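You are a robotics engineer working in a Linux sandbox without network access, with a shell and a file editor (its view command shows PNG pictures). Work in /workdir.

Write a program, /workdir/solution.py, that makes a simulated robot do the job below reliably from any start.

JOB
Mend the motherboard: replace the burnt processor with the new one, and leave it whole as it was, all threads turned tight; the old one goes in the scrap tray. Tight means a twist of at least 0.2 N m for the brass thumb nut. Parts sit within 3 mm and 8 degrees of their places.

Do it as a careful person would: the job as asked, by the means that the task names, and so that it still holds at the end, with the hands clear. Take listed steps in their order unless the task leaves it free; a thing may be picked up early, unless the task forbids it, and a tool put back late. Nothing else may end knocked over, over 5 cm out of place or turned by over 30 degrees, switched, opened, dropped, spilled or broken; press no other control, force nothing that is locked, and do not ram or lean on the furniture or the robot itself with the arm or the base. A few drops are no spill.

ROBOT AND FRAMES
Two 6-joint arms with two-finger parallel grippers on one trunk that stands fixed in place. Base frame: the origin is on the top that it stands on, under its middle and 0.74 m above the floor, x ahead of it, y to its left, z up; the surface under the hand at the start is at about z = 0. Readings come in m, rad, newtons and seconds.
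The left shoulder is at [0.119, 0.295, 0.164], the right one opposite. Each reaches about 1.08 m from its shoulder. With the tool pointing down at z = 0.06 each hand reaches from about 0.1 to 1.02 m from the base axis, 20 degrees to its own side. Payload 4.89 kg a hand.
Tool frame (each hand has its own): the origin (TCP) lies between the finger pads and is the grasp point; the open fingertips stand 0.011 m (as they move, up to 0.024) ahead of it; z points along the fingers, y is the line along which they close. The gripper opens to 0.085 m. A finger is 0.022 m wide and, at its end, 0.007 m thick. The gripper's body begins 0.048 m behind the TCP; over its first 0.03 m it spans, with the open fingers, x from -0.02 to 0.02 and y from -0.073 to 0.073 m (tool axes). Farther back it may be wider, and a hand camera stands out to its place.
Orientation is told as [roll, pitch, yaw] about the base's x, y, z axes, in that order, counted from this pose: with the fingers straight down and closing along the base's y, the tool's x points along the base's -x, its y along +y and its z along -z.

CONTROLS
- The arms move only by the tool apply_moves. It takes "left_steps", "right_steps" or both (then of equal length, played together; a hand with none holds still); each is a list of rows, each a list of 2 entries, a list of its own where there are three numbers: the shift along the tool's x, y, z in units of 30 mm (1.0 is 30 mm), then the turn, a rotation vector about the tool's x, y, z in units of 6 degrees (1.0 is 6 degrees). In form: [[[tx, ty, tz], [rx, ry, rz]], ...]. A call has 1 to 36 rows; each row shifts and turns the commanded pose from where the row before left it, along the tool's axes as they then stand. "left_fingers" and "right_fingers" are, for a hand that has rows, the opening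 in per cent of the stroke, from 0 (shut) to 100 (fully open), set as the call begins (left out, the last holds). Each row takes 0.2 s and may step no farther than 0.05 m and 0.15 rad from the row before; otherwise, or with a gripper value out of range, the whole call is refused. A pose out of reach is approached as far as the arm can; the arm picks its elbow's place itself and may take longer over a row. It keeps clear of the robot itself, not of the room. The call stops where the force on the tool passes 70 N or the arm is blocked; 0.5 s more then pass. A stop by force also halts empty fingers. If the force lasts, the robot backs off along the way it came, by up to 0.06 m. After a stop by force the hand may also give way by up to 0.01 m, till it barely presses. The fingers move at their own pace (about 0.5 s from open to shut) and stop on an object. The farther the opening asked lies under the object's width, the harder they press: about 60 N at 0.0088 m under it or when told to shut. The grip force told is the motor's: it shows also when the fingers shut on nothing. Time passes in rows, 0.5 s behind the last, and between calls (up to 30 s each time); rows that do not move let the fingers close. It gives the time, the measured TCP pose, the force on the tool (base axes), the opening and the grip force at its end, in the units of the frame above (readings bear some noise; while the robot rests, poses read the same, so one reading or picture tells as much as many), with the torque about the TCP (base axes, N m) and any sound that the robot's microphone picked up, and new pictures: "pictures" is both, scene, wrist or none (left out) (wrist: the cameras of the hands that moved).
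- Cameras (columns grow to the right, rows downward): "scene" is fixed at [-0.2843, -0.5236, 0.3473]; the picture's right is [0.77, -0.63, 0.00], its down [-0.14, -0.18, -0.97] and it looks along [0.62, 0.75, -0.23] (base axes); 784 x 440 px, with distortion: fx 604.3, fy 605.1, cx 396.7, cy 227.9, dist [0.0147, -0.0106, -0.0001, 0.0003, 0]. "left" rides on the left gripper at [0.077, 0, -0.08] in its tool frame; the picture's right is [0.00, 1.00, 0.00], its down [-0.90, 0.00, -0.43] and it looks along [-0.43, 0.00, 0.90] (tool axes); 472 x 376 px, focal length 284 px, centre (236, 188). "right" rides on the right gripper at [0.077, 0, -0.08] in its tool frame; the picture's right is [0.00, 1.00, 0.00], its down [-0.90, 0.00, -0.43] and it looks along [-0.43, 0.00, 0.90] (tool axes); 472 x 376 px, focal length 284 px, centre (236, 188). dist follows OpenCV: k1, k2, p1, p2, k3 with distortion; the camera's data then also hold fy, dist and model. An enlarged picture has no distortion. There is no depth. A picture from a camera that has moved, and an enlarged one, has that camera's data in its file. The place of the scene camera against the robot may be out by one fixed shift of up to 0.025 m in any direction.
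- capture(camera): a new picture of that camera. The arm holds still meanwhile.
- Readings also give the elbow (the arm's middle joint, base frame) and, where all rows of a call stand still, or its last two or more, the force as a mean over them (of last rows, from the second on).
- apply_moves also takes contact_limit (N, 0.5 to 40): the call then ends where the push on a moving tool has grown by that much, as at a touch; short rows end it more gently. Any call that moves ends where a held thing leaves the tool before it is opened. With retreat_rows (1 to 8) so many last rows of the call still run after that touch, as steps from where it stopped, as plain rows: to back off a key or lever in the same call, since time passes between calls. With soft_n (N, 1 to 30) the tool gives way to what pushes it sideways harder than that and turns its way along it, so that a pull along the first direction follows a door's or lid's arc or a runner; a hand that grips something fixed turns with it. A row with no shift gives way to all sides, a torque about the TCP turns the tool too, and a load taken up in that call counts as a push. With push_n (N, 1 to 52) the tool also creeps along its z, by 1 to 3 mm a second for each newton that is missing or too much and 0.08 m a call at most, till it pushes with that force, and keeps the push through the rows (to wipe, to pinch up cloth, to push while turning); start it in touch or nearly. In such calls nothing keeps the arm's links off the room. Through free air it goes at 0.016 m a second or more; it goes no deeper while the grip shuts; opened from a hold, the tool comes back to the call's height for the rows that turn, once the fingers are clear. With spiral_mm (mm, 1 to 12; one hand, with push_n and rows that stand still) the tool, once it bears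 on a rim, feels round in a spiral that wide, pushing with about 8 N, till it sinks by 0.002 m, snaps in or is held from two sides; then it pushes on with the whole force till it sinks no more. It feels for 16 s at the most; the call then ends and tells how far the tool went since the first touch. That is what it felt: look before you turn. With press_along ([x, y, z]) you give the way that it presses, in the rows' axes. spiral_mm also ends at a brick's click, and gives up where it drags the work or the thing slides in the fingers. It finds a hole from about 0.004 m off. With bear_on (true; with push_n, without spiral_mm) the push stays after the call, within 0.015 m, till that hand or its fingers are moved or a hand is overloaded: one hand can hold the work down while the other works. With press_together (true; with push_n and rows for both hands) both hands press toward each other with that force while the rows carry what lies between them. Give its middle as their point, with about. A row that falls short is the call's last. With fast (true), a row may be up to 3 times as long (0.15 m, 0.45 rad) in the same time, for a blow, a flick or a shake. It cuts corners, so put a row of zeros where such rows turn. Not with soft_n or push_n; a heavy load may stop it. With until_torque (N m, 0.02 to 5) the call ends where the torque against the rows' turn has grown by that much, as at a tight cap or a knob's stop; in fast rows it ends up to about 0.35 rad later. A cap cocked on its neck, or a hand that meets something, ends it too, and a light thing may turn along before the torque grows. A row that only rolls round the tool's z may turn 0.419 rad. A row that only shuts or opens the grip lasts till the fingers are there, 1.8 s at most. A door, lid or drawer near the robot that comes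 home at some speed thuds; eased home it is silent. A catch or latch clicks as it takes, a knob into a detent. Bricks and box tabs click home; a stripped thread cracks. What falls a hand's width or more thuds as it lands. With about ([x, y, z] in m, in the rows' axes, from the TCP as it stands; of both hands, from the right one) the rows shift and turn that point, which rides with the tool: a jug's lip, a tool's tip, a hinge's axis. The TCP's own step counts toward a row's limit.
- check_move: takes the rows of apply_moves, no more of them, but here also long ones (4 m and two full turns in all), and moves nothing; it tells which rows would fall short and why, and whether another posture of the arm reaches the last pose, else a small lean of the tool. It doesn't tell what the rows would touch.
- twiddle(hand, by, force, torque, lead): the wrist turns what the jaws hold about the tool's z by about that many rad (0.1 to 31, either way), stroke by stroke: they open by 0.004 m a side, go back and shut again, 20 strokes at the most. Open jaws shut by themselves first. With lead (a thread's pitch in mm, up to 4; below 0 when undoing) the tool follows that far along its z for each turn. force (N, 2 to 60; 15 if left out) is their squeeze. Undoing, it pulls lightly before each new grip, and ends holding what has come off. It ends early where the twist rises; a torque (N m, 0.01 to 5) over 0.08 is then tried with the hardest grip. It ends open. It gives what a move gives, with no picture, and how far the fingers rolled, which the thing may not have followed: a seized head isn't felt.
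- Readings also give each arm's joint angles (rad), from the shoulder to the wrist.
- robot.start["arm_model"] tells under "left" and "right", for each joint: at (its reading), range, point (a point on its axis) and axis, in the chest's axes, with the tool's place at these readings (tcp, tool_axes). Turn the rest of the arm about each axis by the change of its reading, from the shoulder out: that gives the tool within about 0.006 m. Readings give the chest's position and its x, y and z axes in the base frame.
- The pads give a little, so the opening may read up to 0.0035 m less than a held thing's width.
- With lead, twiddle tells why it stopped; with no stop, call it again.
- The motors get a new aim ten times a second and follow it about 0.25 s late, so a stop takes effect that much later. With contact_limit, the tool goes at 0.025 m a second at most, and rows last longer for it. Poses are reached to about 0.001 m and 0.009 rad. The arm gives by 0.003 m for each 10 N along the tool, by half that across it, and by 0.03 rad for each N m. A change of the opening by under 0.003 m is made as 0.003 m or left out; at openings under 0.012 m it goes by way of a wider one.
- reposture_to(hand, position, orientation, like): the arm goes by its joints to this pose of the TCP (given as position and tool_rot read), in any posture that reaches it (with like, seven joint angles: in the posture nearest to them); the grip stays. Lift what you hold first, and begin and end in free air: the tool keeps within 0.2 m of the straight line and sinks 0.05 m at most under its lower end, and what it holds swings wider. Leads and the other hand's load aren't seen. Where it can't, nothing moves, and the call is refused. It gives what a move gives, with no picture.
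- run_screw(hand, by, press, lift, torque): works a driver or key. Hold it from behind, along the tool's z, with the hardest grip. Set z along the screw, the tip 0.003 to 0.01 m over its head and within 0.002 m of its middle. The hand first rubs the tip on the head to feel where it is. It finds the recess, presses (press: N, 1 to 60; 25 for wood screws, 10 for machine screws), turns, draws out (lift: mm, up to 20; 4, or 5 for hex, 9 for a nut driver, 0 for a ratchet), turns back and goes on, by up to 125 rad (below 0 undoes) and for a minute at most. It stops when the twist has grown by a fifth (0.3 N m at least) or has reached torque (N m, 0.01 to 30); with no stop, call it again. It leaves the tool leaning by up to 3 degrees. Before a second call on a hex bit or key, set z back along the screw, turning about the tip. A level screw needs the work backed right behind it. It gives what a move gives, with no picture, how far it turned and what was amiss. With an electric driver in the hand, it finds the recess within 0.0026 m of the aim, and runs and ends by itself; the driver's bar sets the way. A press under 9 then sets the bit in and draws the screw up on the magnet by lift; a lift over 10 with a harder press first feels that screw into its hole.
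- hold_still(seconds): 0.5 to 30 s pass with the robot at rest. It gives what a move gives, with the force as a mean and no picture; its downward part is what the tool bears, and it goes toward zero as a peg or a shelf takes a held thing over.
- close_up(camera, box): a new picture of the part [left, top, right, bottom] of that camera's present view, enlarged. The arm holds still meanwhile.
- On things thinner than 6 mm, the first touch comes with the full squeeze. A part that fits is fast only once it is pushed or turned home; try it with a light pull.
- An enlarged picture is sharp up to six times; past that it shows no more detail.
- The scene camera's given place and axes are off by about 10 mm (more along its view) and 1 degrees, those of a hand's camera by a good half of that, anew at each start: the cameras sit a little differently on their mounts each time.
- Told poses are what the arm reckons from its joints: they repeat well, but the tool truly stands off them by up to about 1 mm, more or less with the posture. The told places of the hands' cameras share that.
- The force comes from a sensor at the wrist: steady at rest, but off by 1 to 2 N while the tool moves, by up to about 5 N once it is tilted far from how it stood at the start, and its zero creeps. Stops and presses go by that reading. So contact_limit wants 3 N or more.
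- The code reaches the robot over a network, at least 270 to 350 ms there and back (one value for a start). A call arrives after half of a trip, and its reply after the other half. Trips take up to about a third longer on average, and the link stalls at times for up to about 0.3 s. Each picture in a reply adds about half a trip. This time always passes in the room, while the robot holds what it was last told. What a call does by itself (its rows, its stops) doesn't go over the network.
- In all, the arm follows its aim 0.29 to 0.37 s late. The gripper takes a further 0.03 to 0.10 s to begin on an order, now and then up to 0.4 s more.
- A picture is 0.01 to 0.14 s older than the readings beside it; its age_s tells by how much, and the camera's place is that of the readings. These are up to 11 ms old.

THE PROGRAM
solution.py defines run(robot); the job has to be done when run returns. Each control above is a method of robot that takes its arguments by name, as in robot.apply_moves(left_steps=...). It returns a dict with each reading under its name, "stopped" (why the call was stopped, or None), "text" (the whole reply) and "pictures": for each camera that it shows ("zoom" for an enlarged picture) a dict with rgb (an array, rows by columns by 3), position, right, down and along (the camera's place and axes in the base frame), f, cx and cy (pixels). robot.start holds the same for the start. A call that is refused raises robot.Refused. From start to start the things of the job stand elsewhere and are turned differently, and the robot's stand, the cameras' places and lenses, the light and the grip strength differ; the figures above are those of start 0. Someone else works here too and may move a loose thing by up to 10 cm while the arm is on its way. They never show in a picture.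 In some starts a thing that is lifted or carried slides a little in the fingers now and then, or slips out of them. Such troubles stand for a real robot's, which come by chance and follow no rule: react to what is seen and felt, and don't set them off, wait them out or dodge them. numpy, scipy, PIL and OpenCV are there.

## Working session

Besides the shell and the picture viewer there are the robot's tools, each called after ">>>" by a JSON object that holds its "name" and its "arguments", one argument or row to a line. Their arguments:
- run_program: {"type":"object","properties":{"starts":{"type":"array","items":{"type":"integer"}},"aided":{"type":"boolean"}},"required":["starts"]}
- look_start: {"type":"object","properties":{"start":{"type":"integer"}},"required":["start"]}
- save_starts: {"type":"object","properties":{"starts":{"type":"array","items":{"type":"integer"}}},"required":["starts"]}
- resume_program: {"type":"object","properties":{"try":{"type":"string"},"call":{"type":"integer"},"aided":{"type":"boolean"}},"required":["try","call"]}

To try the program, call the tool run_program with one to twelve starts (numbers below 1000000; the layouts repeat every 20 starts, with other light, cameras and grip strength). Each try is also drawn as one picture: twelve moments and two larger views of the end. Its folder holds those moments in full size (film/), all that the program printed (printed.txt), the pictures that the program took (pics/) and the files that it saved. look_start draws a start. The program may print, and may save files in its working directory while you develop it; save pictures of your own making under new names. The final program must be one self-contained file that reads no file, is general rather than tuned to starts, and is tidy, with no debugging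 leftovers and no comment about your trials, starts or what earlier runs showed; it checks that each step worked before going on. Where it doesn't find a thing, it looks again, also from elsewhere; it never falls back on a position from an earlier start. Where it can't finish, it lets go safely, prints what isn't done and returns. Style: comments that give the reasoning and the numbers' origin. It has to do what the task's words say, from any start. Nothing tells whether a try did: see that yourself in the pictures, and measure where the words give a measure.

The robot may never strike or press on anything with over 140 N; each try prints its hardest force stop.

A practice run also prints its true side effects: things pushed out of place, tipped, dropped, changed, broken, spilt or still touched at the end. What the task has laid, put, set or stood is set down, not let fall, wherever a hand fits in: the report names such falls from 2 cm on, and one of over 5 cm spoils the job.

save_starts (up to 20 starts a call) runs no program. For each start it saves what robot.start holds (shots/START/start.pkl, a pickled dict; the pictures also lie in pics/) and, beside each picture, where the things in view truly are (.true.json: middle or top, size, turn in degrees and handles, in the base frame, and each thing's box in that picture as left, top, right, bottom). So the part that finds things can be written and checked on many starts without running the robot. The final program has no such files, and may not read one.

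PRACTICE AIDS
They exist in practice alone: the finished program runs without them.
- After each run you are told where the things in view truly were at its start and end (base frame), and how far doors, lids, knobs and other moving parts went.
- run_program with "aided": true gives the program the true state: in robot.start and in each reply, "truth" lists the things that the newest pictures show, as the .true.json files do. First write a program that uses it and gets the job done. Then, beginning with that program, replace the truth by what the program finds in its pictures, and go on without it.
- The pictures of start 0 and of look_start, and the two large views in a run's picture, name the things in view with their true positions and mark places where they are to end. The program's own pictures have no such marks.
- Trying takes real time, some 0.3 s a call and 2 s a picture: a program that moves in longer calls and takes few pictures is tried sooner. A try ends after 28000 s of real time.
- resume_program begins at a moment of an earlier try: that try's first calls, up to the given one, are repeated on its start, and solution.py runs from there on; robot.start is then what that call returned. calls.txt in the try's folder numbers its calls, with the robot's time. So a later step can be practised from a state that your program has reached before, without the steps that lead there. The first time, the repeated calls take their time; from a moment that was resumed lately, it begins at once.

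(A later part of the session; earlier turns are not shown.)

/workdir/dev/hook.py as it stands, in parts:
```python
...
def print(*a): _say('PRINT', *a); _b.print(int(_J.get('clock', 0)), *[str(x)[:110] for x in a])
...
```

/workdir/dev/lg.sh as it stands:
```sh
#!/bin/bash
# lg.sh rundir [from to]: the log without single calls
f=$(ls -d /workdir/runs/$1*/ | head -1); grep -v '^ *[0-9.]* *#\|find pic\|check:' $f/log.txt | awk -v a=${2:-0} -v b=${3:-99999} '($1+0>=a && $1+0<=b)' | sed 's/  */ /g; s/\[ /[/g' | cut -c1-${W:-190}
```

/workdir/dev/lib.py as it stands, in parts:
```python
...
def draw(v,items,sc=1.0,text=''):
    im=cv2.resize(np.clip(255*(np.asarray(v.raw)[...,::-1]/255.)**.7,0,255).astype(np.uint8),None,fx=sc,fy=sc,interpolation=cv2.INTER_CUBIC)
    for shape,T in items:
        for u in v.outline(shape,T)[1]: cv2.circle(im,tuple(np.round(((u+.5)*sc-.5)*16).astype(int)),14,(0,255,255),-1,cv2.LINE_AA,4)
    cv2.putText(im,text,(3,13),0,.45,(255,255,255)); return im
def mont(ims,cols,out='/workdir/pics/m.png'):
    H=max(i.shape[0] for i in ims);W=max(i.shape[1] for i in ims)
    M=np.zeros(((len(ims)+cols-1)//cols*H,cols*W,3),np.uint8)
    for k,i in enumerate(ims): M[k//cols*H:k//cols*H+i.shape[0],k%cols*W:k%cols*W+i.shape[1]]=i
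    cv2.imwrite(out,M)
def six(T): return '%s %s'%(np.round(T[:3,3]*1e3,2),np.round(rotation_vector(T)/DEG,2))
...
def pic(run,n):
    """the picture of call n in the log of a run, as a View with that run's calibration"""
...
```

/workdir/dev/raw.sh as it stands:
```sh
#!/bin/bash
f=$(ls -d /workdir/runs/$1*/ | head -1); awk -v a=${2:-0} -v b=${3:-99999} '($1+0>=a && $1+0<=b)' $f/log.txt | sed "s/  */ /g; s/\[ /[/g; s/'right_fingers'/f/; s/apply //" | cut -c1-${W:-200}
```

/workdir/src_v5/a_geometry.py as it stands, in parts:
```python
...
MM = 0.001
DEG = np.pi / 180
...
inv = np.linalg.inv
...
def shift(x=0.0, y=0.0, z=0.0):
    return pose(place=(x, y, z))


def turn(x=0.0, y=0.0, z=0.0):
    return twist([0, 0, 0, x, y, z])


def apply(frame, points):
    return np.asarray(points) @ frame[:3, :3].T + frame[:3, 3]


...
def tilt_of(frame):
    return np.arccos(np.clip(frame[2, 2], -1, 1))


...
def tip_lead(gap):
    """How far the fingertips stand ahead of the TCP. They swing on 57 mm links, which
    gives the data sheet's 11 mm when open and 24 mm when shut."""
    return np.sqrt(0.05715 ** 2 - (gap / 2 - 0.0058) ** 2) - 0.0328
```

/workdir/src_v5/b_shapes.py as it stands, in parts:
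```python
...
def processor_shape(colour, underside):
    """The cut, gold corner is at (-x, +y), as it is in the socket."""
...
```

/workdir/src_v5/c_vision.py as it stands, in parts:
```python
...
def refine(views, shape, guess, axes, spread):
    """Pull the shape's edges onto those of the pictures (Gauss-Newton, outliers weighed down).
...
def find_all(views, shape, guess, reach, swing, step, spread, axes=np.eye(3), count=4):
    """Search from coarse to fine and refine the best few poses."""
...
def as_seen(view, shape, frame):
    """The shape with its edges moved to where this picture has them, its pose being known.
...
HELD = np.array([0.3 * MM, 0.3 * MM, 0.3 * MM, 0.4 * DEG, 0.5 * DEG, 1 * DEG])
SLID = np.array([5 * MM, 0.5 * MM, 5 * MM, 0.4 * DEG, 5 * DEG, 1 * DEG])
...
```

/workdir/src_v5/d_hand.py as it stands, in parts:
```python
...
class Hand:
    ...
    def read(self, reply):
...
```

```bash
cd /workdir; sed -n 481,1000p src/e_job.py
```

```text
        hand, failed = self.hand, []
        for _ in range(10):
            self.locate(part)
            grasp = self.usual_grasp(part, part.frame, failed) if part.is_upright() else None
            if grasp is None:
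                self.set_right(part, failed)
                continue
            if self.reach_for(grasp):
                if self.note_grip(part):
                    # Slowly: the fan's sleeves let go with a jerk, at up to 40 N.
                    lift = part.entry + 8 * MM if part.is_seated(part.frame) else CARRY_HEIGHT
                    hand.rise(hand.tool[2, 3] + lift, step=5 * MM)
                    return
                self.let_go(grasp.opening)
            failed.append(grasp.tool)
            part.doubtful = True
        raise Trouble(f'cannot grip the {part.name}')

    def check_grip(self, part):
        """Look at the held part, which may have slid or swung between the pads.
        Gives its pose, or None if it cannot be made out."""
        tool = self.hand.tool
        expected, axes, shape = tool @ part.grip, tool[:3, :3], part.gripped_shape
        view = self.eye.close(shape, expected, 12 * MM)
        fit = refine([view], shape, expected, axes, HELD)
        slid = find([view], shape, expected, (15 * MM, 0, 15 * MM), (0, 42 * DEG, 0), 1.5 * MM, SLID,
                    axes, count=6)
        if merit(slid) > merit(fit) + 0.04:
            fit = slid
        if fit.met < 0.5:
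            return None
        part.grip = inv(tool) @ fit.frame
        return fit.frame

    def tool_for(self, part, frame):
        """The tool pose that puts the held part at frame."""
        return frame @ inv(part.grip)

    def lower(self, goal):
        """Go down to a pose, or till the load bears. The arm gives 0.3 mm a newton and stops
        0.3 s late, so 2 mm rows overshoot by under 10 N."""
        self.hand.move(shift(z=-1.5 * MM) @ goal, step=2 * MM, contact_limit=5)

    def let_go(self, opening):
        hand = self.hand
        hand.release(opening)
        hand.move(shift(z=0.025) @ hand.tool, step=0.01)

    def set_down(self, part, frame):
        """Carry the held part to a level place and stand it there. False if there is no way."""
        hand, goal = self.hand, self.tool_for(part, frame)
        if not self.travel(shift(z=CARRY_HEIGHT + 6 * MM) @ goal):
            return False
        self.lower(goal)
        part.frame = shift(*(hand.tool - goal)[:2, 3]) @ frame
        # If it bears early, it has slid or something lies there.
        part.doubtful = hand.tool[2, 3] - goal[2, 3] > 4 * MM - min(part.tips, 0)
        self.let_go(min(hand.gap + 12 * MM, OPEN))
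        return True

    def put_away(self, part, rest=np.eye(4)):
        """Stand the held part on the bench."""
        for _ in range(5):
            frame = self.free_place(part, rest)
            done = self.set_down(part, frame)
            if not done or part.doubtful:
                self.bench.bare &= np.linalg.norm(self.bench.cells[:, :2] - frame[:2, 3], axis=1) > 0.04
            if done:
                return
        raise Trouble(f'no way to put the {part.name} down')

    def free_place(self, part, rest=np.eye(4)):
        """A pose on the bare bench for the held part, as near as there is room for it and the
        hand. rest is its pose on the bench's origin."""
        def radius(thing):
            return max(thing.shape.radius, thing.opening / 2 + 0.02)

        hand, cells = self.hand, self.bench.cells
        taken = np.any([self.bench.under(thing.shape, thing.frame, 0.015)
                        for thing in (self.board, self.tray, self.pad)], axis=0)
        usable = self.bench.distance_from(taken) > radius(part)
        for other in self.parts:
            if other is not part:
                usable &= (np.linalg.norm(cells[:, :2] - other.middle()[:2], axis=1)
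                           > radius(part) + radius(other) + 0.01)
        usable &= self.bench.bare & (self.bench.clearance > ROOM) & self.within_reach(cells)
        away = np.linalg.norm(cells[:, :2] - hand.tool[:2, 3], axis=1)
        relief, skin = self.relief(12 * MM), hand_skin(OPEN)
        unturned = yaw_of(hand.tool @ DOWN) - yaw_of(self.tool_for(part, rest) @ DOWN)
        while usable.any():
            place = cells[np.argmin(np.where(usable, away, np.inf))]
            for yaw in (0, 45, -45, 90, -90, 135, -135, 180):
                frame = shift(*place) @ turn(z=unturned + yaw * DEG) @ rest
                tool = self.tool_for(part, frame)
                points = apply(tool, skin)
                heights = relief.under(points)
                if (((heights == 0) | (points[:, 2] > heights + 10 * MM)).all()
                        and self.intrusions(tool, skin).max() < -0.01 and self.can_reach(tool)):
                    return frame
            usable &= np.linalg.norm(cells - place, axis=1) > 0.03
        raise Trouble(f'no room to put the {part.name} down')

    def persist(self, part, attempt):
        """Repeat an attempt with a part till it has worked; a dropped part is picked up again."""
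        for _ in range(8):
            try:
                if attempt():
                    return
            except Dropped:
                print(f'The {part.name} has slipped out of the fingers.')
                part.frame, part.doubtful = self.hand.tool @ part.grip, True
                self.hand.rise(self.hand.tool[2, 3] + 0.05)
        raise Trouble(f'the {part.name} does not get to its place')

    # ------------------------------------------------------------------------ things lying askew

    def odd_grasps(self, part):
        """Every grasp of the part as it lies that is clear of its surroundings, with its drawbacks."""
        relief, outside = self.relief(2 * MM, part), apply(part.frame, part.shape.skin)
        for middle, line, width in part.shape.pinches:
            middle, line = apply(part.frame, middle), part.frame[:3, :3] @ line
            if abs(line[2]) > 0.6:
                continue
            opening = min(width + 12 * MM, OPEN)
            skin, fingers = np.r_[hand_skin(opening), hand_skin(width)], finger_solids(opening)
            down = line[2] * line - Z
            down /= np.linalg.norm(down)
            for across, lean, aside in product((line, -line), LEANS, span(9 * MM, 4.5 * MM)):
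                base = pose(np.array([np.cross(across, down), across, down]).T, middle) @ turn(y=lean)
                for depth in np.array([10, 7, 4, 2, 0]) * MM:      # of the fingertips past the middle
                    tool = base @ shift(aside, 0, depth - tip_lead(width))
                    points, held = apply(tool, skin), apply(inv(tool), outside)
                    # The part must keep off the palm and lie nowhere in the open fingers' way down.
                    if (relief.clearance(points) > 0.8 * MM and self.bench.is_free(points)
                            and ((held[:, 2] > -42 * MM) | (held[:, 0] < -45 * MM)).all()
                            and not blocked(held, down @ tool[:3, :3], fingers).any()):
                        yield (Grasp(tool, width, opening),
                               lean ** 2 + 2 * abs(line[2]) + 30 * abs(aside) - 80 * depth)

    def rests(self, part, grasp):
        """The ways to stand a part so gripped on the bench, turned about the closing line:
        (how far from upright that leaves it, the tool's lean, its pose on the bench's origin)."""
        grip, skin = inv(grasp.tool) @ part.frame, hand_skin(grasp.width)
        for down, rank in part.shape.downs:
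            x, y, z = grip[:3, :3] @ down
            if abs(y) > 0.1:
                continue
            wanted = np.arctan2(-x, z)
            lean = np.clip(wanted, LEANS[0], LEANS[-1])
            if abs(wanted - lean) > (part.shape.tipping if rank == 0 else 0):
                continue
            tool = DOWN @ turn(y=lean)
            tool = shift(z=-apply(tool @ grip, part.shape.skin)[:, 2].min()) @ tool
            drop = max(2 * MM - apply(tool, skin)[:, 2].min(), 0)       # so that the hand clears the bench
            if drop < 3 * MM:
                rest = shift(z=drop) @ tool @ grip
                yield rank + 0.5 * (wanted != lean), lean, shift(*-apply(rest, part.shape.middle)[:2]) @ rest

    def set_right(self, part, failed):
        """Move a part that lies askew or hemmed in to a free place, as upright as one grasp
        allows. The tool can lean by little more than a right angle in all, so a part that is
        upside down is stood on its side first."""
        hand, tried = self.hand, list(failed)
        on_edge = part is self.bar and abs(part.frame[2, 0]) > 0.98 and part.middle()[2] < 9 * MM
        if on_edge and self.topple(part):
            return
        plans = [(10 * rank + cost + lean ** 2, grasp, rest) for grasp, cost in self.odd_grasps(part)
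                 for rank, lean, rest in self.rests(part, grasp)]
        for _, grasp, rest in sorted(plans, key=lambda plan: plan[0]):
            if is_new(grasp.tool, tried):
                if self.can_reach(grasp.tool):
                    break
                tried.append(grasp.tool)
        else:
            return self.drag_out(part)
        if self.reach_for(grasp):
            part.grip, hand.load = inv(grasp.tool) @ part.frame, part
            hand.rise(hand.tool[2, 3] + CARRY_HEIGHT, step=5 * MM)
            self.put_away(part, rest)
        else:
            failed.append(grasp.tool)
        part.doubtful = True

    def stroke(self, part, aside, pull, yaws):
        """Rest the shut fingertips on a part's top, that far from its middle, and draw them along.
        False if they cannot get there."""
        hand, (x, y, z) = self.hand, part.middle() + aside
        top = apply(part.frame, part.shape.skin)[:, 2].max()
        for lean, yaw in product((0, -20, 20), yaws):
            tool = upright(x, y, top, yaw) @ turn(y=lean * DEG) @ shift(z=-tip_lead(0))
            if (self.bench.is_free(apply(tool, hand_skin(0))) and self.can_reach(tool)
                    and self.travel(shift(z=0.012) @ tool, gap=0)):
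                break
        else:
            return False
        self.lower(shift(z=z - top) @ tool)
        hand.move(shift(*pull) @ hand.tool, step=3 * MM, push_n=3)
        hand.rise(hand.tool[2, 3] + 0.04)
        part.frame, part.doubtful = shift(*pull) @ part.frame, True
        return True

    def topple(self, bar):
        """Tip the bar off its narrow side, if there is room. Pushed, it only slides; so the fingers
        press on the last 2.5 mm of its top and draw that away. Their edge is 11 mm from the TCP."""
        swept = apply(bar.frame, bar.shape.middle + lattice([0], span(0.06, 0.01), span(0.04, 0.005)))
        if self.relief(3 * MM, bar).under(swept).any():
            return False
        yaw = np.arctan2(bar.frame[1, 2], bar.frame[0, 2])
        return any(self.stroke(bar, 13.5 * MM * way, 12 * MM * way, (yaw, yaw + np.pi))
                   for way in np.outer((1, -1), (np.cos(yaw), np.sin(yaw), 0)))

    def drag_out(self, part):
        """Draw a part that the fingers cannot get round towards open ground."""
        relief, outside = self.relief(14 * MM, part), apply(part.frame, part.shape.skin)

        def crowding(pull):
            return (relief.under(outside + pull).mean() + 0.1 * np.linalg.norm(pull)
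                    + 0.3 * max(ROOM - self.bench.room(part.middle() + pull), 0))

        pulls = [np.r_[pull, 0] for reach in (0.015, 0.03) for pull in circle(reach, count=16)]
        if not self.stroke(part, 0, min(pulls, key=crowding), np.array([90, 0, 180, -90]) * DEG):
            raise Trouble(f'cannot reach the {part.name}')

    # ------------------------------------------------------------------------ taking apart

    def take_off(self, part):
        def attempt():
            if part.doubtful:
                self.locate(part)
            if part in self.nuts and part.is_seated(part.frame):
                self.unscrew(part)
            else:
                self.pick(part)
            self.put_away(part)
            self.locate(part)
            return part.is_upright() and part.frame[2, 3] < 2 * MM

        self.persist(part, attempt)

    def over_nut(self, nut, height):
        """The tool, turned as it is now, at the grip of a nut that is so high over its seat."""
        x, y, z = nut.seat[:3, 3]
        return upright(x, y, z + height + nut.tips + tip_lead(nut.width), yaw_of(self.hand.tool @ DOWN))

    def reach_round(self, nut, height):
        """Bring the open fingers down round a nut on its stud."""
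        hand = self.hand
        x, y = nut.seat[:2, 3]
        if not (self.travel(upright(x, y, 0.14, 90 * DEG), nut.opening)
                and hand.move(self.over_nut(nut, height + 0.02))
                and hand.move(self.over_nut(nut, height), step=5 * MM, contact_limit=5)):
            raise Trouble(f'something is in the way of the {nut.name}')

    def turn_wrist(self, nut, height, wrist):
        """Let go of a nut and turn the wrist to that angle."""
        hand = self.hand
        if hand.asked != nut.opening:
            hand.release(nut.opening)
        hand.roll(wrist - hand.wrist)
        if np.linalg.norm((hand.tool - self.over_nut(nut, height))[:3, 3]) > 0.8 * MM:
            hand.move(self.over_nut(nut, height))

    def regrip(self, nut, height, wrist, squeeze):
        """Grip a nut anew with the wrist at that angle. Gives the force reading of the free hand."""
        self.turn_wrist(nut, height, wrist)
        free = self.hand.force[2]
        if not self.close_on(nut.width, squeeze):
            raise Trouble(f'the {nut.name} is not on its stud')
        return free

    def nut_height(self, nut, guess):
        """How high a nut on its stud is over its seat, or None if it cannot be made out."""
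        frame = shift(z=guess) @ nut.seat
        view = self.eye.close(nut.shape, frame, 6 * MM)
        spread = np.array([0.15 * MM, 0.15 * MM, 5 * MM, 0.3 * DEG, 0.3 * DEG, 0.1 * DEG])
        fit = find([view], nut.shape, frame, (0, 0, 8 * MM), (0, 0, 0), 0.5 * MM, spread)
        return fit.frame[2, 3] - nut.seat[2, 3] - nut.height_error if fit.met > 0.4 else None

    def unscrew(self, nut):
        """Turn a nut up in strokes of the wrist's whole range till it can be lifted off."""
        hand, height = self.hand, nut.frame[2, 3] - nut.seat[2, 3]
        self.reach_round(nut, height)
        if height == 0:
            self.turn_wrist(nut, 0, WRIST_RANGE)
            if hand.wrist < WRIST_RANGE - 0.1:      # the camera has come near the other arm
                nut.wrist_end = hand.wrist - 0.2
                self.turn_wrist(nut, 0, nut.wrist_end)
            nut.height_error = np.clip(self.nut_height(nut, 0) or 0, -1.2 * MM, 1.2 * MM)
        stroke = nut.wrist_end + WRIST_RANGE
        climb = stroke / (2 * np.pi) * PITCH
        for k in range(round(2 * THREAD / climb)):
            free = self.regrip(nut, height, nut.wrist_end, LIGHT_GRIP if k else HARD_GRIP)
            hand.roll(-stroke, -climb)
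            height = min(height + climb, THREAD + 0.5 * MM)
            if height < THREAD - 0.5 * MM:
                continue
            # A nut that the thread still holds pulls back with about 7 N when raised by 3 mm.
            hand.play([[[0, 0, -0.1], [0, 0, 0]], STILL, STILL])
            if hand.force[2] > free - 3.5:
                break
            hand.move(self.over_nut(nut, height))
        else:
            raise Trouble(f'the {nut.name} does not come off')
        hand.move(self.over_nut(nut, height))
        self.regrip(nut, THREAD, hand.wrist_at(upright(*hand.tool[:3, 3], 90 * DEG)), HARD_GRIP)
        nut.frame = shift(z=THREAD) @ nut.seat
        if not self.note_grip(nut):
            raise Trouble(f'cannot make out the {nut.name}')
        hand.move(self.over_nut(nut, nut.entry + 5 * MM), step=5 * MM)

    def places_in_tray(self):
        """Poses for the burnt processor in the tray, the middle first. Off the middle the fingers
        (41 mm to either side at the rim's height) still clear the walls, 62 and 52 mm out."""
        for lean, (along_grip, across), quarter in product(
                (0, 12, -12, 20, -20), [(0, 0), *product((-1, 1), repeat=2)], range(4)):
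            inner = (62, 52) if quarter % 2 == 0 else (52, 62)
            yield (self.tray.frame @ turn(z=quarter * np.pi / 2)
                   @ shift(along_grip * (inner[0] - 44) * MM, across * (inner[1] - 28) * MM,
                           (4 + 20 * np.sin(abs(lean) * DEG)) * MM) @ turn(x=lean * DEG))

    def over_tray(self):
        """Carry the burnt processor over the tray, which may be moved meanwhile. Gives its place,
        or None if there is no way with this grasp."""
        hand, tray = self.hand, self.tray
        for _ in range(4):
            for frame in self.places_in_tray():
                tool = self.tool_for(self.old, frame)
                if (abs(hand.wrist_at(tool) - hand.wrist) < 2.4 and self.can_reach(tool)
                        and self.travel(shift(z=26 * MM + CARRY_HEIGHT) @ tool)):       # over the rim
                    break
            else:
                return None
            before = tray.frame
            if not self.see(tray, before):
                self.locate(tray)
            elif distance(before, tray.frame) < 4 * MM:
                return frame
        return None

    def is_scrapped(self):
        self.locate(self.tray)
        self.locate(self.old)
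        x, y, z = apply(inv(self.tray.frame), self.old.middle())
        return abs(x) < 50 * MM and abs(y) < 40 * MM and z < 15 * MM

    def scrap(self):
        old = self.old

        def attempt():
            self.locate(self.tray)
            self.pick(old)
            frame = self.over_tray()
            if frame is None or not self.set_down(old, frame):
                self.put_away(old)
                return False
            old.frame = shift(*old.frame[:2, 3], 4 * MM) @ turn(z=yaw_of(old.frame))     # on its floor
            return self.is_scrapped()

        self.persist(old, attempt)

    def check_scrap(self):
        if not self.is_scrapped():
            self.scrap()

    # ------------------------------------------------------------------------ putting together

    def offer(self, part, target):
        """Bring the held part into its guides or onto its studs. True once it is down at target."""
        hand = self.hand
        clear = part.entry - (target[2, 3] - part.seat[2, 3]) + 2 * MM
        rim = 9 * MM if part is self.fan else part.slack        # the fan's sleeves grip before it is down
        if not self.travel(shift(z=clear + 8 * MM) @ self.tool_for(part, target)):
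            return False
        for _ in range(3):
            now = self.check_grip(part)
            if now is None or tilt_of(now) > 7 * DEG:       # it has swung: better gripped anew
                return False
            goal = self.tool_for(part, target)
            hand.move(shift(z=clear) @ goal, step=5 * MM, contact_limit=8)
            hand.settle(shift(z=clear) @ goal)
            hand.snapped = False
            self.lower(goal)
            now = self.check_grip(part)
            if now is not None and now[2, 3] - target[2, 3] > rim:
                hand.play([STILL] * 2, push_n=6, spiral_mm=4)       # it bears on a rim: feel round
                now = self.check_grip(part)
            if part is self.fan and now is not None and distance(now, target) < 2.5 * MM:
                now = self.push_home(part)
            # One camera tells a part that has slid to about 3 mm along its line of sight.
            if now is not None and np.linalg.norm((now - target)[:3, 3]) < 3.5 * MM:
                return True
            hand.rise(goal[2, 3] + clear + 8 * MM, step=5 * MM)
        return False

    def push_home(self, part):
        """A push fit takes up to 45 N. It goes home by only 1.2 mm, so the ear tells it best."""
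        for force in (25, 40, 52):
            if not self.hand.snapped:
                self.hand.play([STILL] * 8, push_n=force)
        return self.check_grip(part)

    def misfit(self, part):
        """How far any corner of a part is over or under its seat, seen from two sides."""
        shape = part.shape
        views = self.views_round(apply(part.seat, shape.middle), shape.radius, 2)
        fit = find(views, shape, part.seat, [2 * MM] * 3, [3 * DEG] * 3, 1 * MM, LOOSE, count=2)
        if fit.met < 0.45 or distance(fit.frame, part.seat) > 2.5 * MM:
            part.doubtful = True
            return np.inf
        part.frame = fit.frame
        return np.abs(apply(fit.frame, shape.corners()) - apply(part.seat, shape.corners()))[:, 2].max()

    def put_on(self, part):
        # What still measures high when it has been seated anew is likely the camera's error.
        tolerances = (part.slack + extra * MM for extra in chain([0.2, 0.6], repeat(1.5)))

        def attempt():
            self.pick(part)
            # A nut slides down the stud as far as the thread's start.
            target = shift(z=THREAD * (part in self.nuts)) @ part.seat
            if not self.offer(part, target):
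                self.put_away(part)
                return False
            part.frame = target
            if part in self.nuts:
                self.hand.release(part.opening)
                return True
            self.let_go(part.opening)
            return self.misfit(part) < next(tolerances)

        self.persist(part, attempt)

    def screw_on(self, nut):
        """Run a nut down to just over the bar. The bar rocks on the heat sink's edge, so a nut
        that goes lower than its seat lifts the other end six times as much."""
        hand, height = self.hand, THREAD
        self.put_on(nut)
        for _ in range(20):
            if height < SNUG + 0.1 * MM:
                break
            stroke = min(nut.wrist_end + WRIST_RANGE, (height - SNUG) / PITCH * 2 * np.pi)
            drop = stroke / (2 * np.pi) * PITCH
            # Every stroke ends at the wrist angle from which the seated nut was measured.
            self.regrip(nut, height, nut.wrist_end - stroke, LIGHT_GRIP)
            hand.play([[[0, 0, 1 * MM / 0.03], [0, 0, 0]]])         # 3 N, so that the thread catches
            if hand.roll(stroke, drop, until_torque=0.15):
                height -= drop
            elif height > THREAD - 2 * MM:      # it has caught askew: back, and once more
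                hand.roll(-WRIST_RANGE - hand.wrist, -PITCH)
            else:
                break
            self.turn_wrist(nut, height, nut.wrist_end)
            seen = self.nut_height(nut, height)
            if seen is not None:    # good to 0.3 mm; the turns tell more once the thread has caught
                height += (seen - height) * (0.4 if abs(seen - height) < 0.6 * MM else 1)
        else:
            raise Trouble(f'the {nut.name} does not run down its thread')
        nut.frame = shift(z=height) @ nut.seat
        hand.release(nut.opening)
        hand.rise(0.14)

    def twist_tight(self, nut):
        """Turn a nut till it takes the torque. Gives its height over the seat."""
        hand, height = self.hand, nut.frame[2, 3] - nut.seat[2, 3]
        self.reach_round(nut, height)
        hand.settle(self.over_nut(nut, height))
        for _ in range(4):
            hand.read(self.robot.twiddle(hand=hand.side, by=2 * np.pi, force=30, torque=TIGHT,
                                         lead=PITCH / MM))
            if 'torque asked for' in hand.reply['text']:
                break
        else:
            raise Trouble(f'the {nut.name} does not come tight')
        hand.release(nut.opening)
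        self.turn_wrist(nut, 0, nut.wrist_end)
        height = self.nut_height(nut, 0) or 0
        nut.frame = shift(z=height) @ nut.seat
        hand.rise(0.14)
        return height

    def tighten(self):
        """Each nut loads the other through the bar, so the one tightened first is gone over again.
        A nut that ends high would keep the fan from going home: then the other is backed off."""
        first, second = self.nuts
        for _ in range(3):
            if self.twist_tight(second) < 1.5 * MM:
                self.twist_tight(first)
                self.twist_tight(second)
                return
            self.reach_round(first, 0)
            self.regrip(first, 0, first.wrist_end, HARD_GRIP)
            self.hand.roll(-np.pi, -PITCH / 2)
            self.hand.release(first.opening)
        raise Trouble('the clamp bar does not come down level')

    def withdraw(self):
        """Put down what is held and take the hand away."""
        hand = self.hand
        try:
            if hand.load:
                self.put_away(hand.load)
        except (Trouble, Dropped):
            pass
        if not hand.load:
            hand.rise(0.2)
            hand.rise(0.32, gap=OPEN)


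def run(robot):
    job = Job(robot)
    steps = job.steps()
    try:
        while steps:
            _, function, *arguments = steps[0]
            function(*arguments)
            steps.pop(0)
        print('The motherboard is mended.')
    except (Trouble, robot.Refused) as reason:
        print(f'Stopped: {reason}. Not done: ' + '; '.join(step[0] for step in steps) + '.')
    job.withdraw()
```

```bash
cd /workdir; cat dev/ed.py dev/t10.py dev/hook.py; ls runs | tail -8; dev/lg.sh 028_start57 505 560 | cut -c1-220 | head -60
```

```text
def edit(p):
    global s,path
    path='/workdir/'+p; s=open(path).read()
def rep(a,b,n=1):
    global s
    assert s.count(a)==n,(a,s.count(a)); s=s.replace(a,b)
def between(a,b,new):
    global s
    i=s.index(a); j=s.index(b,i); s=s[:i]+new+s[j:]
def save(): open(path,'w').write(s)
exec(open('/workdir/dev/lib.py').read())
exec(open('/workdir/src/d_hand.py').read()); exec(open('/workdir/src/e_job.py').read())
class R0:
    def __init__(s,k): s.start=pickle.load(open('/workdir/shots/%d/start.pkl'%k,'rb'))
def job_for(k,board):
    j=Job(R0(k)); j.board.frame=board
    j.tray.frame=shift(0.8,0.8); j.pad.frame=shift(0.8,0.8)
    for p in j.parts: p.seat=p.frame=board@p.in_board
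    return j
def pics_before(run,n,count=3):
    d=glob.glob('/workdir/runs/%s*/'%run)[0]
    c=[int(m[1]) for l in open(d+'log.txt') for m in [re.search(r'#(\d+) close_up',l)] if m]
    i=c.index(n); return c[i-count+1:i+1]
def test(name,r,n,place,away=()):
    vs=[pic(r,m) for m in pics_before(r,n)]; t=time.process_time(); j=job_for(int(r.split('start')[1])%20,vs[0].board)
    th=j.nuts[0] if name=='nut' else getattr(j,name); th.doubtful=True
    for a in ('fan',)+tuple(away):
        for p in (j.nuts if a=='nuts' else [getattr(j,a)]):
            if p is not th: p.frame=shift(0.8,0.8)
    fits=sorted(find_anyhow(vs,th.shape,th.period,np.array(place)*1e-3),key=merit,reverse=True)
    print(name,r,n,'t %.0f'%(time.process_time()-t)); shown=None
    for f in fits[:5]:
        ok=j.may_lie(th,f.frame)
        if ok and shown is None: shown=f
        print('   ',np.round(apply(f.frame,th.shape.middle)*1e3,1),'tilt %.1f'%(tilt_of(f.frame)/DEG),'col %.2f met %.2f merit %.2f'%(f.colour,f.met,merit(f)),ok)
    return [cv2.resize(draw(v,[(th.shape,(shown or fits[0]).frame)]),(472,376),interpolation=cv2.INTER_AREA) for v in vs]
if __name__=='__main__':
    ims=[]
    for a in (('nut','019_start17',122,(202,29,0)),('bar','019_start15',323,(157,147,25),('nuts',)),('sink','019_start16',634,(205,-43,0),('nuts','bar')),('nut','019_start16',121,(139,-113,0)),('bar','019_start15',741,(53,-17,0),('nuts',)),('new','019_start18',569,(165,-49,25),('nuts','bar','sink','old'))):
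        ims+=test(*a)
    mont(ims,3)


# ======== development hook
import time as _time, traceback as _tb, builtins as _b
np.set_printoptions(precision=2, suppress=True, linewidth=200)
_log = open('log.txt', 'w'); _J = {}
def _say(*a):
    _log.write('%6.1f ' % _J.get('clock', 0) + ' '.join(map(str, a)) + '\n'); _log.flush()
def print(*a): _say('PRINT', *a); _b.print(int(_J.get('clock', 0)), *[str(x)[:110] for x in a])
def _six(T): return '%s%s' % (np.round(T[:3, 3] * 1e3, 1), np.round(rotation_vector(T) / DEG, 1))
class _Robot:
    def __init__(s, r): s.r = r; s.start = r.start; s.Refused = r.Refused; s.n = 0
    def __getattr__(s, name):
        def call(**kw):
            rep = getattr(s.r, name)(**kw); s.n += 1
            if name == 'check_move':
                if 'every row' not in rep['text']: _say('   check:', rep['text'][:130].replace('\n', ' '))
                return rep
            _J['clock'] = rep.get('clock', _J.get('clock', 0))
            if rep.get('pictures'): _J['truth'] = rep.get('truth'); _J['pic'] = s.n
            if 'right_position' not in rep:
                _say('   #%d' % s.n, name, kw.get('box', ''), '')
                return rep
            extra = [l for l in rep['text'].split('\n') if not l.startswith(('clock', 'left_', 'right_', 'chest', 'head pan')) and 'joints allow' not in l]
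            opts = {k: (round(v, 1) if isinstance(v, float) else v) for k, v in kw.items() if 'steps' not in k and k not in ('camera', 'hand')}
            _say('   #%d' % s.n, name[:5], len(kw.get('right_steps', [])) or '', opts or '', np.array(rep['right_position']) * 1e3, np.round(np.degrees(rep['right_tool_rot']), 1), 'F', rep['right_wrist_force'], 'Mz', rep['right_moment'][2], 'gap %.1f' % (rep['right_finger_gap'] * 1e3), rep['right_grasp_force'], '>> ' + ' / '.join(extra)[:400] if extra else '')
            return rep
        return call
def _truth(name):
    key = {'burnt processor': 'burnt', 'new processor': 'new', 'scrap tray': 'tray'}.get(name, name.split()[-1])
    return ' '.join('%s y%s t%s' % (np.round(np.array(t['centre']) * 1e3).astype(int), t['yaw'], t.get('tilt')) for t in (_J.get('truth') or []) if key in t['name'] and 'centre' in t)
_find = find
def find(views, shape, guess, *a, **k):
    t = _time.process_time(); fit = _find(views, shape, guess, *a, **k)
    _say('      find pic', _J.get('pic'), _six(fit.frame), 'col %.2f met %.2f t %.1f' % (fit.colour, fit.met, _time.process_time() - t))
    return fit
_anyhow = find_anyhow
def find_anyhow(views, shape, *a):
    t = _time.process_time()
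    fits = _anyhow(views, shape, *a); fit = max(fits, key=merit)
    _J['any'] = 'pic %s best mid %s tilt %.0f col %.2f met %.2f t %.0f' % (_J.get('pic'), np.round(apply(fit.frame, shape.middle) * 1e3, 1), tilt_of(fit.frame) / DEG, fit.colour, fit.met, _time.process_time() - t)
    return fits
def _wrap(name):
    f = getattr(Job, name)
    def g(self, *a, **k):
        th = a[0] if a and isinstance(a[0], Thing) else None
        if name not in ('check_grip', 'note_grip', 'see', 'nut_height', 'suspects', 'misfit', 'travel', 'inspect'): _say(name.upper(), th.name if th else '')
        before = getattr(th, 'grip', None)
        r = f(self, *a, **k)
        if name == 'see': _say('  SIGHT', th.name, r, _six(th.frame), 'T', _truth(th.name))
        if name == 'note_grip' and r: _say('  GRIP', th.name, _six(self.hand.tool @ th.grip), 'in tool', np.round(th.grip[:3, 3] * 1e3, 1), 'T', _truth(th.name))
        if name == 'check_grip': _say('  HELD', th.name, None if r is None else 'change ' + _six(inv(before) @ th.grip) + ' middle ' + _six(r @ shift(*th.shape.middle)), 'T', _truth(th.name))
        if name == 'nut_height': _say('  NUT', r and round(r * 1e3, 2), 'T', _truth(th.name))
        if name == 'inspect': _say('  INSPECT', th.name, r, 'at', np.round(a[1] * 1e3), _J.get('any'), 'took mid %s tilt %.0f' % (np.round(th.middle() * 1e3), tilt_of(th.frame) / DEG) if r else '', 'T', _truth(th.name))
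        if name == 'suspects': _say('  SUSPECTS pic', _J.get('pic'), [np.round(p * 1e3).astype(int).tolist() for p in r], 'T', _truth(th.name))
        if name == 'misfit': _say('  MISFIT', th.name, round(r * 1e3, 2), _six(inv(th.seat) @ th.frame), 'T', _truth(th.name))
        if name == 'travel' and not r: _say('  PRINT no way to', _six(a[0] @ DOWN))
        if name == 'free_place': _say('  PLACE', _six(r))
        if name == 'calibrate': _say('  CAL', _six(self.eye.mount_error), _six(self.board.frame)); np.savez('cal.npz', e=self.eye.mount_error, b=self.board.frame, c=self.eye.bench_chroma)
        if name == 'survey': cv2.imwrite('map.png', np.dstack([self.bench.bare.reshape(self.bench.form) * 255, np.clip(self.bench.clearance.reshape(self.bench.form) * 1000, 0, 255), (self.bench.clearance.reshape(self.bench.form) == 0) * 255]).astype(np.uint8))
        return r
    setattr(Job, name, g)
for _n in _WRAPPED if '_WRAPPED' in dir() else 'survey calibrate see locate pick note_grip check_grip set_down free_place take_off unscrew scrap offer push_home put_on nut_height set_right topple drag_out inspect suspects misfit travel screw_on twist_tight tighten withdraw'.split():
    if hasattr(Job, _n): _wrap(_n)
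import pickle as _pk, os as _os
def _start_number(robot):
    for k in range(20):
        if np.allclose(_pk.load(open('/workdir/shots/%d/start.pkl' % k, 'rb'))['right_position'], robot.start['right_position'], atol=1e-3): return k
_run = run
def run(robot):
    try:
        _say(_os.getcwd(), _start_number(robot)); _J['start'] = _start_number(robot)
        (_dev if '_dev' in globals() else _run)(_Robot(robot))
    except Exception: _say(_tb.format_exc()); _b.print(_tb.format_exc()[-600:])
027_start55
027_start57
028_start40
028_start43
028_start46
028_start49
028_start55
028_start57
 510.4 GRIP new processor [104.1 0.7 16. ][-0.1 -0. 18.5] in tool [-1.9 0.4 20.3] T [105 0 19] y-71.0 t0
 512.8 OFFER new processor
 518.5 HELD new processor change [-0.6 -0.4 -21.7][-3.9 0. 0.1] middle [164.9 149.9 24.8][-3.9 0.2 0.1] T [166 154 56] y-89.0 t53
 527.5 HELD new processor change [-0.1 1.8 -2.1][-8.6 0.2 -0.4] middle [165. 152.4 25. ][-8.3 0.2 -0.6] T [166 152 58] y-90.0 t49
 530.2 HELD new processor change [-0. 3.5 -19.4][-4.3 0.3 -0.4] middle [164.8 153.4 25.4][-12.6 0.6 -0.9] T [166 152 78] y-90.0 t49
 530.2 FREE_PLACE new processor
 530.2 PLACE [340. -390. 0.][0. 0. 133.9]
 530.2 SET_DOWN new processor
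 552.7 PICK new processor
 552.7 LOCATE new processor
```

```bash
cd /workdir; cat dev/lib.py; W=200 dev/raw.sh 028_start57 509 531 | head -60
```

```text
import sys, glob, json, pickle, time
exec(''.join(open('/workdir/src/'+f).read() for f in ('a_geometry.py','b_shapes.py','c_vision.py')))
np.set_printoptions(precision=4,suppress=True,linewidth=170)
MOUNT=pose(np.array([[0,1,0],[-0.9026,0,-0.4305],[-0.4305,0,0.9026]]).T,[0.077,0,-0.08])
def load(path,fix=np.eye(4),gap=.085,bench=(-.22,-.14)):
    c=json.load(open(path.replace('.png','.json'))); c['rgb']=cv2.imread(path)[...,::-1]
    v=View(c,np.eye(4),gap,fix,np.array(bench)); v.tool=v.told@inv(MOUNT); v.raw=c['rgb']; v.name=path; return v
def draw(v,items,sc=1.0,text=''):
    im=cv2.resize(np.clip(255*(np.asarray(v.raw)[...,::-1]/255.)**.7,0,255).astype(np.uint8),None,fx=sc,fy=sc,interpolation=cv2.INTER_CUBIC)
    for shape,T in items:
        for u in v.outline(shape,T)[1]: cv2.circle(im,tuple(np.round(((u+.5)*sc-.5)*16).astype(int)),14,(0,255,255),-1,cv2.LINE_AA,4)
    cv2.putText(im,text,(3,13),0,.45,(255,255,255)); return im
def mont(ims,cols,out='/workdir/pics/m.png'):
    H=max(i.shape[0] for i in ims);W=max(i.shape[1] for i in ims)
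    M=np.zeros(((len(ims)+cols-1)//cols*H,cols*W,3),np.uint8)
    for k,i in enumerate(ims): M[k//cols*H:k//cols*H+i.shape[0],k%cols*W:k%cols*W+i.shape[1]]=i
    cv2.imwrite(out,M)
def six(T): return '%s %s'%(np.round(T[:3,3]*1e3,2),np.round(rotation_vector(T)/DEG,2))
import re
def pic(run,n):
    """the picture of call n in the log of a run, as a View with that run's calibration"""
    d=glob.glob('/workdir/runs/%s*/'%run)[0]; calls=[]; gap=.085
    for l in open(d+'log.txt'):
        m=re.search(r' gap ([\d.]+)',l)
        if m: gap=float(m[1])/1e3
        m=re.search(r'#(\d+) (capture|close_up)',l)
        if m: calls.append((int(m[1]),gap))
    files=sorted((f for f in glob.glob(d+'pics/*.png') if '/000_' not in f),key=lambda f:int(f.split('/')[-1].split('_')[0]))
    k=[c[0] for c in calls].index(n); cal=np.load(d+'cal.npz')
    v=load(files[k],cal['e'],calls[k][1],cal['c']); v.board=cal['b']
    try: v.truth=json.load(open(files[k].replace('.png','.true.json')))
    except Exception: v.truth=None
    return v
 510.4 #295 1 {f: 35.3} [107.8 -8.6 33.8] [0. -23.9 109.1] F [-0.7, -1.5, 0.2] Mz -0.07 gap 40.0 43.0 
 510.4 #296 close_up [170, 170, 327, 295] 
 510.4 find pic 296 [104.1 0.7 16. ][-0.1 -0. 18.5] col 0.56 met 0.76 t 0.1
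 510.4 GRIP new processor [104.1 0.7 16. ][-0.1 -0. 18.5] in tool [-1.9 0.4 20.3] T [105 0 19] y-71.0 t0
 512.8 #297 4 [107.3 -8.6 45.5] [0. -23.8 109.1] F [-0.8, -1.5, -2.0] Mz -0.11 gap 40.0 42.9 
 512.8 OFFER new processor
 518.5 #299 22 [166.2 140.1 61.4] [0.2 -24. 90.5] F [-0.3, -1.4, -0.8] Mz -0.02 gap 40.0 42.1 
 518.5 #300 close_up [159, 159, 342, 305] 
 518.5 find pic 300 [164.9 149.7 21.8][-3.9 0.2 0.1] col 0.59 met 0.66 t 0.2
 518.5 HELD new processor change [-0.6 -0.4 -21.7][-3.9 0. 0.1] middle [164.9 149.9 24.8][-3.9 0.2 0.1] T [166 154 56] y-89.0 t53
 521.0 #301 4 {'contact_limit': 8} [165.8 138.5 75.2] [0.2 -27.8 90.5] F [-0.2, -1.7, -1.8] Mz -0.04 gap 40.0 42.8 
 522.4 #302 2 {'contact_limit': 8} [165.6 137.4 74.8] [-0.4 -28.3 90.8] F [-0.4, -1.7, -1.8] Mz -0.03 gap 40.0 42.3 
 523.7 #303 2 {'contact_limit': 8} [166. 138.7 74.9] [0. -27.7 90.4] F [-0.5, -1.4, -1.4] Mz -0.04 gap 40.0 42.1 
 525.1 #304 2 {'contact_limit': 8} [165.8 137.7 74.6] [0. -27.7 90.4] F [-0.4, -1.4, -1.5] Mz -0.04 gap 40.0 42.1 
 527.5 #305 7 {'contact_limit': 5} [166.2 137.7 62.9] [0. -28.2 90.4] F [-0.5, -1.7, -1.2] Mz -0.03 gap 40.0 42.0 
 527.5 #306 close_up [170, 129, 332, 258] 
 527.5 find pic 306 [165. 152. 22.][-8.3 0.2 -0.6] col 0.62 met 0.74 t 0.2
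 527.5 HELD new processor change [-0.1 1.8 -2.1][-8.6 0.2 -0.4] middle [165. 152.4 25. ][-8.3 0.2 -0.6] T [166 152 58] y-90.0 t49
 530.2 #307 5 [166.2 137.8 83.1] [0.1 -28.2 90.4] F [-0.7, -1.8, -2.1] Mz -0.06 gap 40.0 41.6 
 530.2 #308 close_up [171, 129, 331, 257] 
 530.2 find pic 308 [164.8 152.7 22.5][-12.6 0.6 -0.9] col 0.63 met 0.73 t 0.2
 530.2 HELD new processor change [-0. 3.5 -19.4][-4.3 0.3 -0.4] middle [164.8 153.4 25.4][-12.6 0.6 -0.9] T [166 152 78] y-90.0 t49
 530.2 FREE_PLACE new processor
 530.2 PLACE [340. -390. 0.][0. 0. 133.9]
 530.2 SET_DOWN new processor
```

```bash
cd /workdir; cat > dev/t20.py <<'E'
exec(open('/workdir/dev/t10.py').read())
r='028_start57'
v0=pic(r,296); sh=processor_shape('grey','green')
fr=shift(.1041,.0007,.016)@turn(z=18.5*DEG); grip=inv(v0.tool)@fr; shape=as_seen(v0,sh,fr)
ims=[]
for n in (300,306,308):
    v=pic(r,n); tool=v.tool; exp=tool@grip; axes=tool[:3,:3]
    f0=refine([v],shape,exp,axes,HELD); print(n,'held',round(f0.colour,2),round(f0.met,2))
    t=time.process_time()
    fits=find_all([v],shape,exp,(15*MM,0,15*MM),(0,75*DEG,0),1.5*MM,SLID,axes,count=8)
    best=None
    for f in sorted(fits,key=merit,reverse=True):
        x,_,z=apply(inv(tool)@f.frame,shape.points).T
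        ok=((abs(x)<12*MM)&(z<tip_lead(.04))).any()
        if ok and best is None: best=f
        print('   ',six(f.frame@shift(*shape.middle)),'tilt %.0f'%(tilt_of(f.frame)/DEG),round(f.colour,2),round(f.met,2),ok)
    print(time.process_time()-t)
    ims.append(draw(v,[(shape,best.frame)]))
mont(ims,3)
E
python3 dev/t20.py
```

```text
nut 019_start17 122 t 8
    [202.5  28.8   3. ] tilt 0.0 col 0.93 met 0.75 merit 1.21 False
    [202.5  28.8   3. ] tilt 0.0 col 0.93 met 0.75 merit 1.21 False
    [202.5  28.8   8. ] tilt 180.0 col 0.93 met 0.74 merit 1.20 True
    [202.5  28.8   8. ] tilt 180.0 col 0.93 met 0.74 merit 1.20 True
    [202.5  28.8   3. ] tilt 0.0 col 0.93 met 0.74 merit 1.20 False
bar 019_start15 323 t 4
    [165.8 149.3   9.7] tilt 0.0 col -0.01 met 0.62 merit 0.61 False
    [165.8 149.3   9.7] tilt 0.0 col -0.01 met 0.62 merit 0.61 False
    [163.1 148.8  13.4] tilt 0.0 col -0.01 met 0.60 merit 0.59 False
    [163.1 148.8  13.4] tilt 0.0 col -0.01 met 0.60 merit 0.59 False
    [164.4 148.2  15.9] tilt 5.2 col -0.05 met 0.60 merit 0.57 False
sink 019_start16 634 t 14
    [201.7 -29.1  18.8] tilt 0.0 col 0.49 met 0.72 merit 0.96 True
    [201.7 -28.2  17.5] tilt 0.0 col 0.48 met 0.71 merit 0.95 True
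    [201.2 -37.5   6. ] tilt 90.0 col 0.70 met 0.60 merit 0.95 False
    [204.9 -33.4   5.8] tilt 90.0 col 0.68 met 0.60 merit 0.94 False
    [200.6 -41.3   9.3] tilt 90.0 col 0.72 met 0.54 merit 0.90 False
nut 019_start16 121 t 7
    [ 139.  -112.6    2.7] tilt 0.0 col 0.82 met 0.53 merit 0.94 False
    [ 139.1 -112.5    7.5] tilt 180.0 col 0.80 met 0.54 merit 0.94 True
    [ 139.1 -112.5    7.5] tilt 180.0 col 0.80 met 0.54 merit 0.94 True
    [ 139.1 -112.5    7.4] tilt 180.0 col 0.81 met 0.53 merit 0.94 True
    [ 139.1 -112.5    7.4] tilt 180.0 col 0.81 met 0.53 merit 0.94 True
bar 019_start15 741 t 4
    [64.   0.7  8. ] tilt 3.8 col 0.73 met 0.70 merit 1.07 True
    [64.1  0.7  8. ] tilt 3.5 col 0.73 met 0.70 merit 1.07 True
    [64.6  0.7  8.7] tilt 0.1 col 0.72 met 0.66 merit 1.02 True
    [64.6  0.7  8.7] tilt 0.1 col 0.72 met 0.66 merit 1.02 True
    [63.9  1.1  6.8] tilt 0.1 col 0.70 met 0.65 merit 1.00 True
new 019_start18 569 t 4
    [165.  -49.9  23.8] tilt 0.0 col 0.55 met 0.62 merit 0.90 False
    [165.  -49.9  23.8] tilt 0.0 col 0.55 met 0.62 merit 0.90 False
    [164.1 -50.1  25.1] tilt 6.4 col 0.62 met 0.58 merit 0.89 False
    [164.1 -50.1  25.1] tilt 6.4 col 0.62 met 0.58 merit 0.89 False
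    [165.  -49.7  23.9] tilt 0.7 col 0.60 met 0.57 merit 0.87 False
300 held -0.27 0.4
    [164.89 149.59  25.  ] [-3.44  0.19  0.16] tilt 3 0.61 0.64 False
    [165.04 144.57  25.24] [12.48  0.53 -0.47] tilt 12 0.6 0.6 False
    [165.02 146.86  24.89] [ 3.4   0.46 -0.45] tilt 3 0.62 0.56 False
    [165.84 142.22  36.95] [-24.46  -0.08   0.18] tilt 24 0.55 0.59 True
    [165.41 148.2   27.89] [-13.    -0.03   0.28] tilt 13 0.58 0.53 False
    [165.78 147.06  29.02] [-11.3   -0.18   0.57] tilt 11 0.51 0.55 False
    [165.66 144.79  30.17] [-13.18  -0.01   0.24] tilt 13 0.52 0.52 False
    [165.57 144.23  31.16] [-11.99  -0.06   0.43] tilt 12 0.6 0.48 True
0.20107548200000025
306 held 0.06 0.37
    [165.59 149.15  27.23] [-9.35  0.06  0.03] tilt 9 0.61 0.59 False
    [165.86 146.6   29.02] [-10.45  -0.09   0.15] tilt 10 0.64 0.53 False
    [165.87 145.99  29.93] [-13.98   0.07  -0.01] tilt 14 0.59 0.52 False
    [165.93 146.04  30.15] [-13.31  -0.29   0.19] tilt 13 0.56 0.53 False
    [165.42 145.37  26.42] [ 0.05 -0.13 -0.13] tilt 0 0.46 0.56 False
    [166.24 138.99  37.3 ] [-21.38   0.01  -0.21] tilt 21 0.48 0.52 True
    [165.19 144.35  24.73] [12.12  0.42 -0.45] tilt 12 0.55 0.47 False
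    [165.27 145.26  24.75] [24.12  0.31  0.04] tilt 24 0.37 0.43 False
0.2266364319999994
308 held -0.33 0.34
    [165.93 136.5   57.67] [20.51  0.16  0.15] tilt 21 0.21 0.54 True
    [166.03 139.26  54.19] [32.72  0.31  0.01] tilt 33 0.18 0.53 True
    [166.18 141.98  54.49] [23.63  0.51 -1.02] tilt 24 0.19 0.49 False
    [166.2  129.45  71.61] [48.15  0.43  0.25] tilt 48 0.27 0.45 True
    [166.01 134.32  65.63] [64.31  0.66 -0.53] tilt 64 0.25 0.41 True
    [166.05 133.4   65.3 ] [57.08  0.57 -0.48] tilt 57 0.19 0.43 True
    [166.32 129.49  71.33] [56.36  0.52  0.26] tilt 56 0.19 0.4 True
    [165.84 132.91  66.19] [67.26  0.67 -0.16] tilt 67 0.0 0.44 True
0.22139008599999954
```

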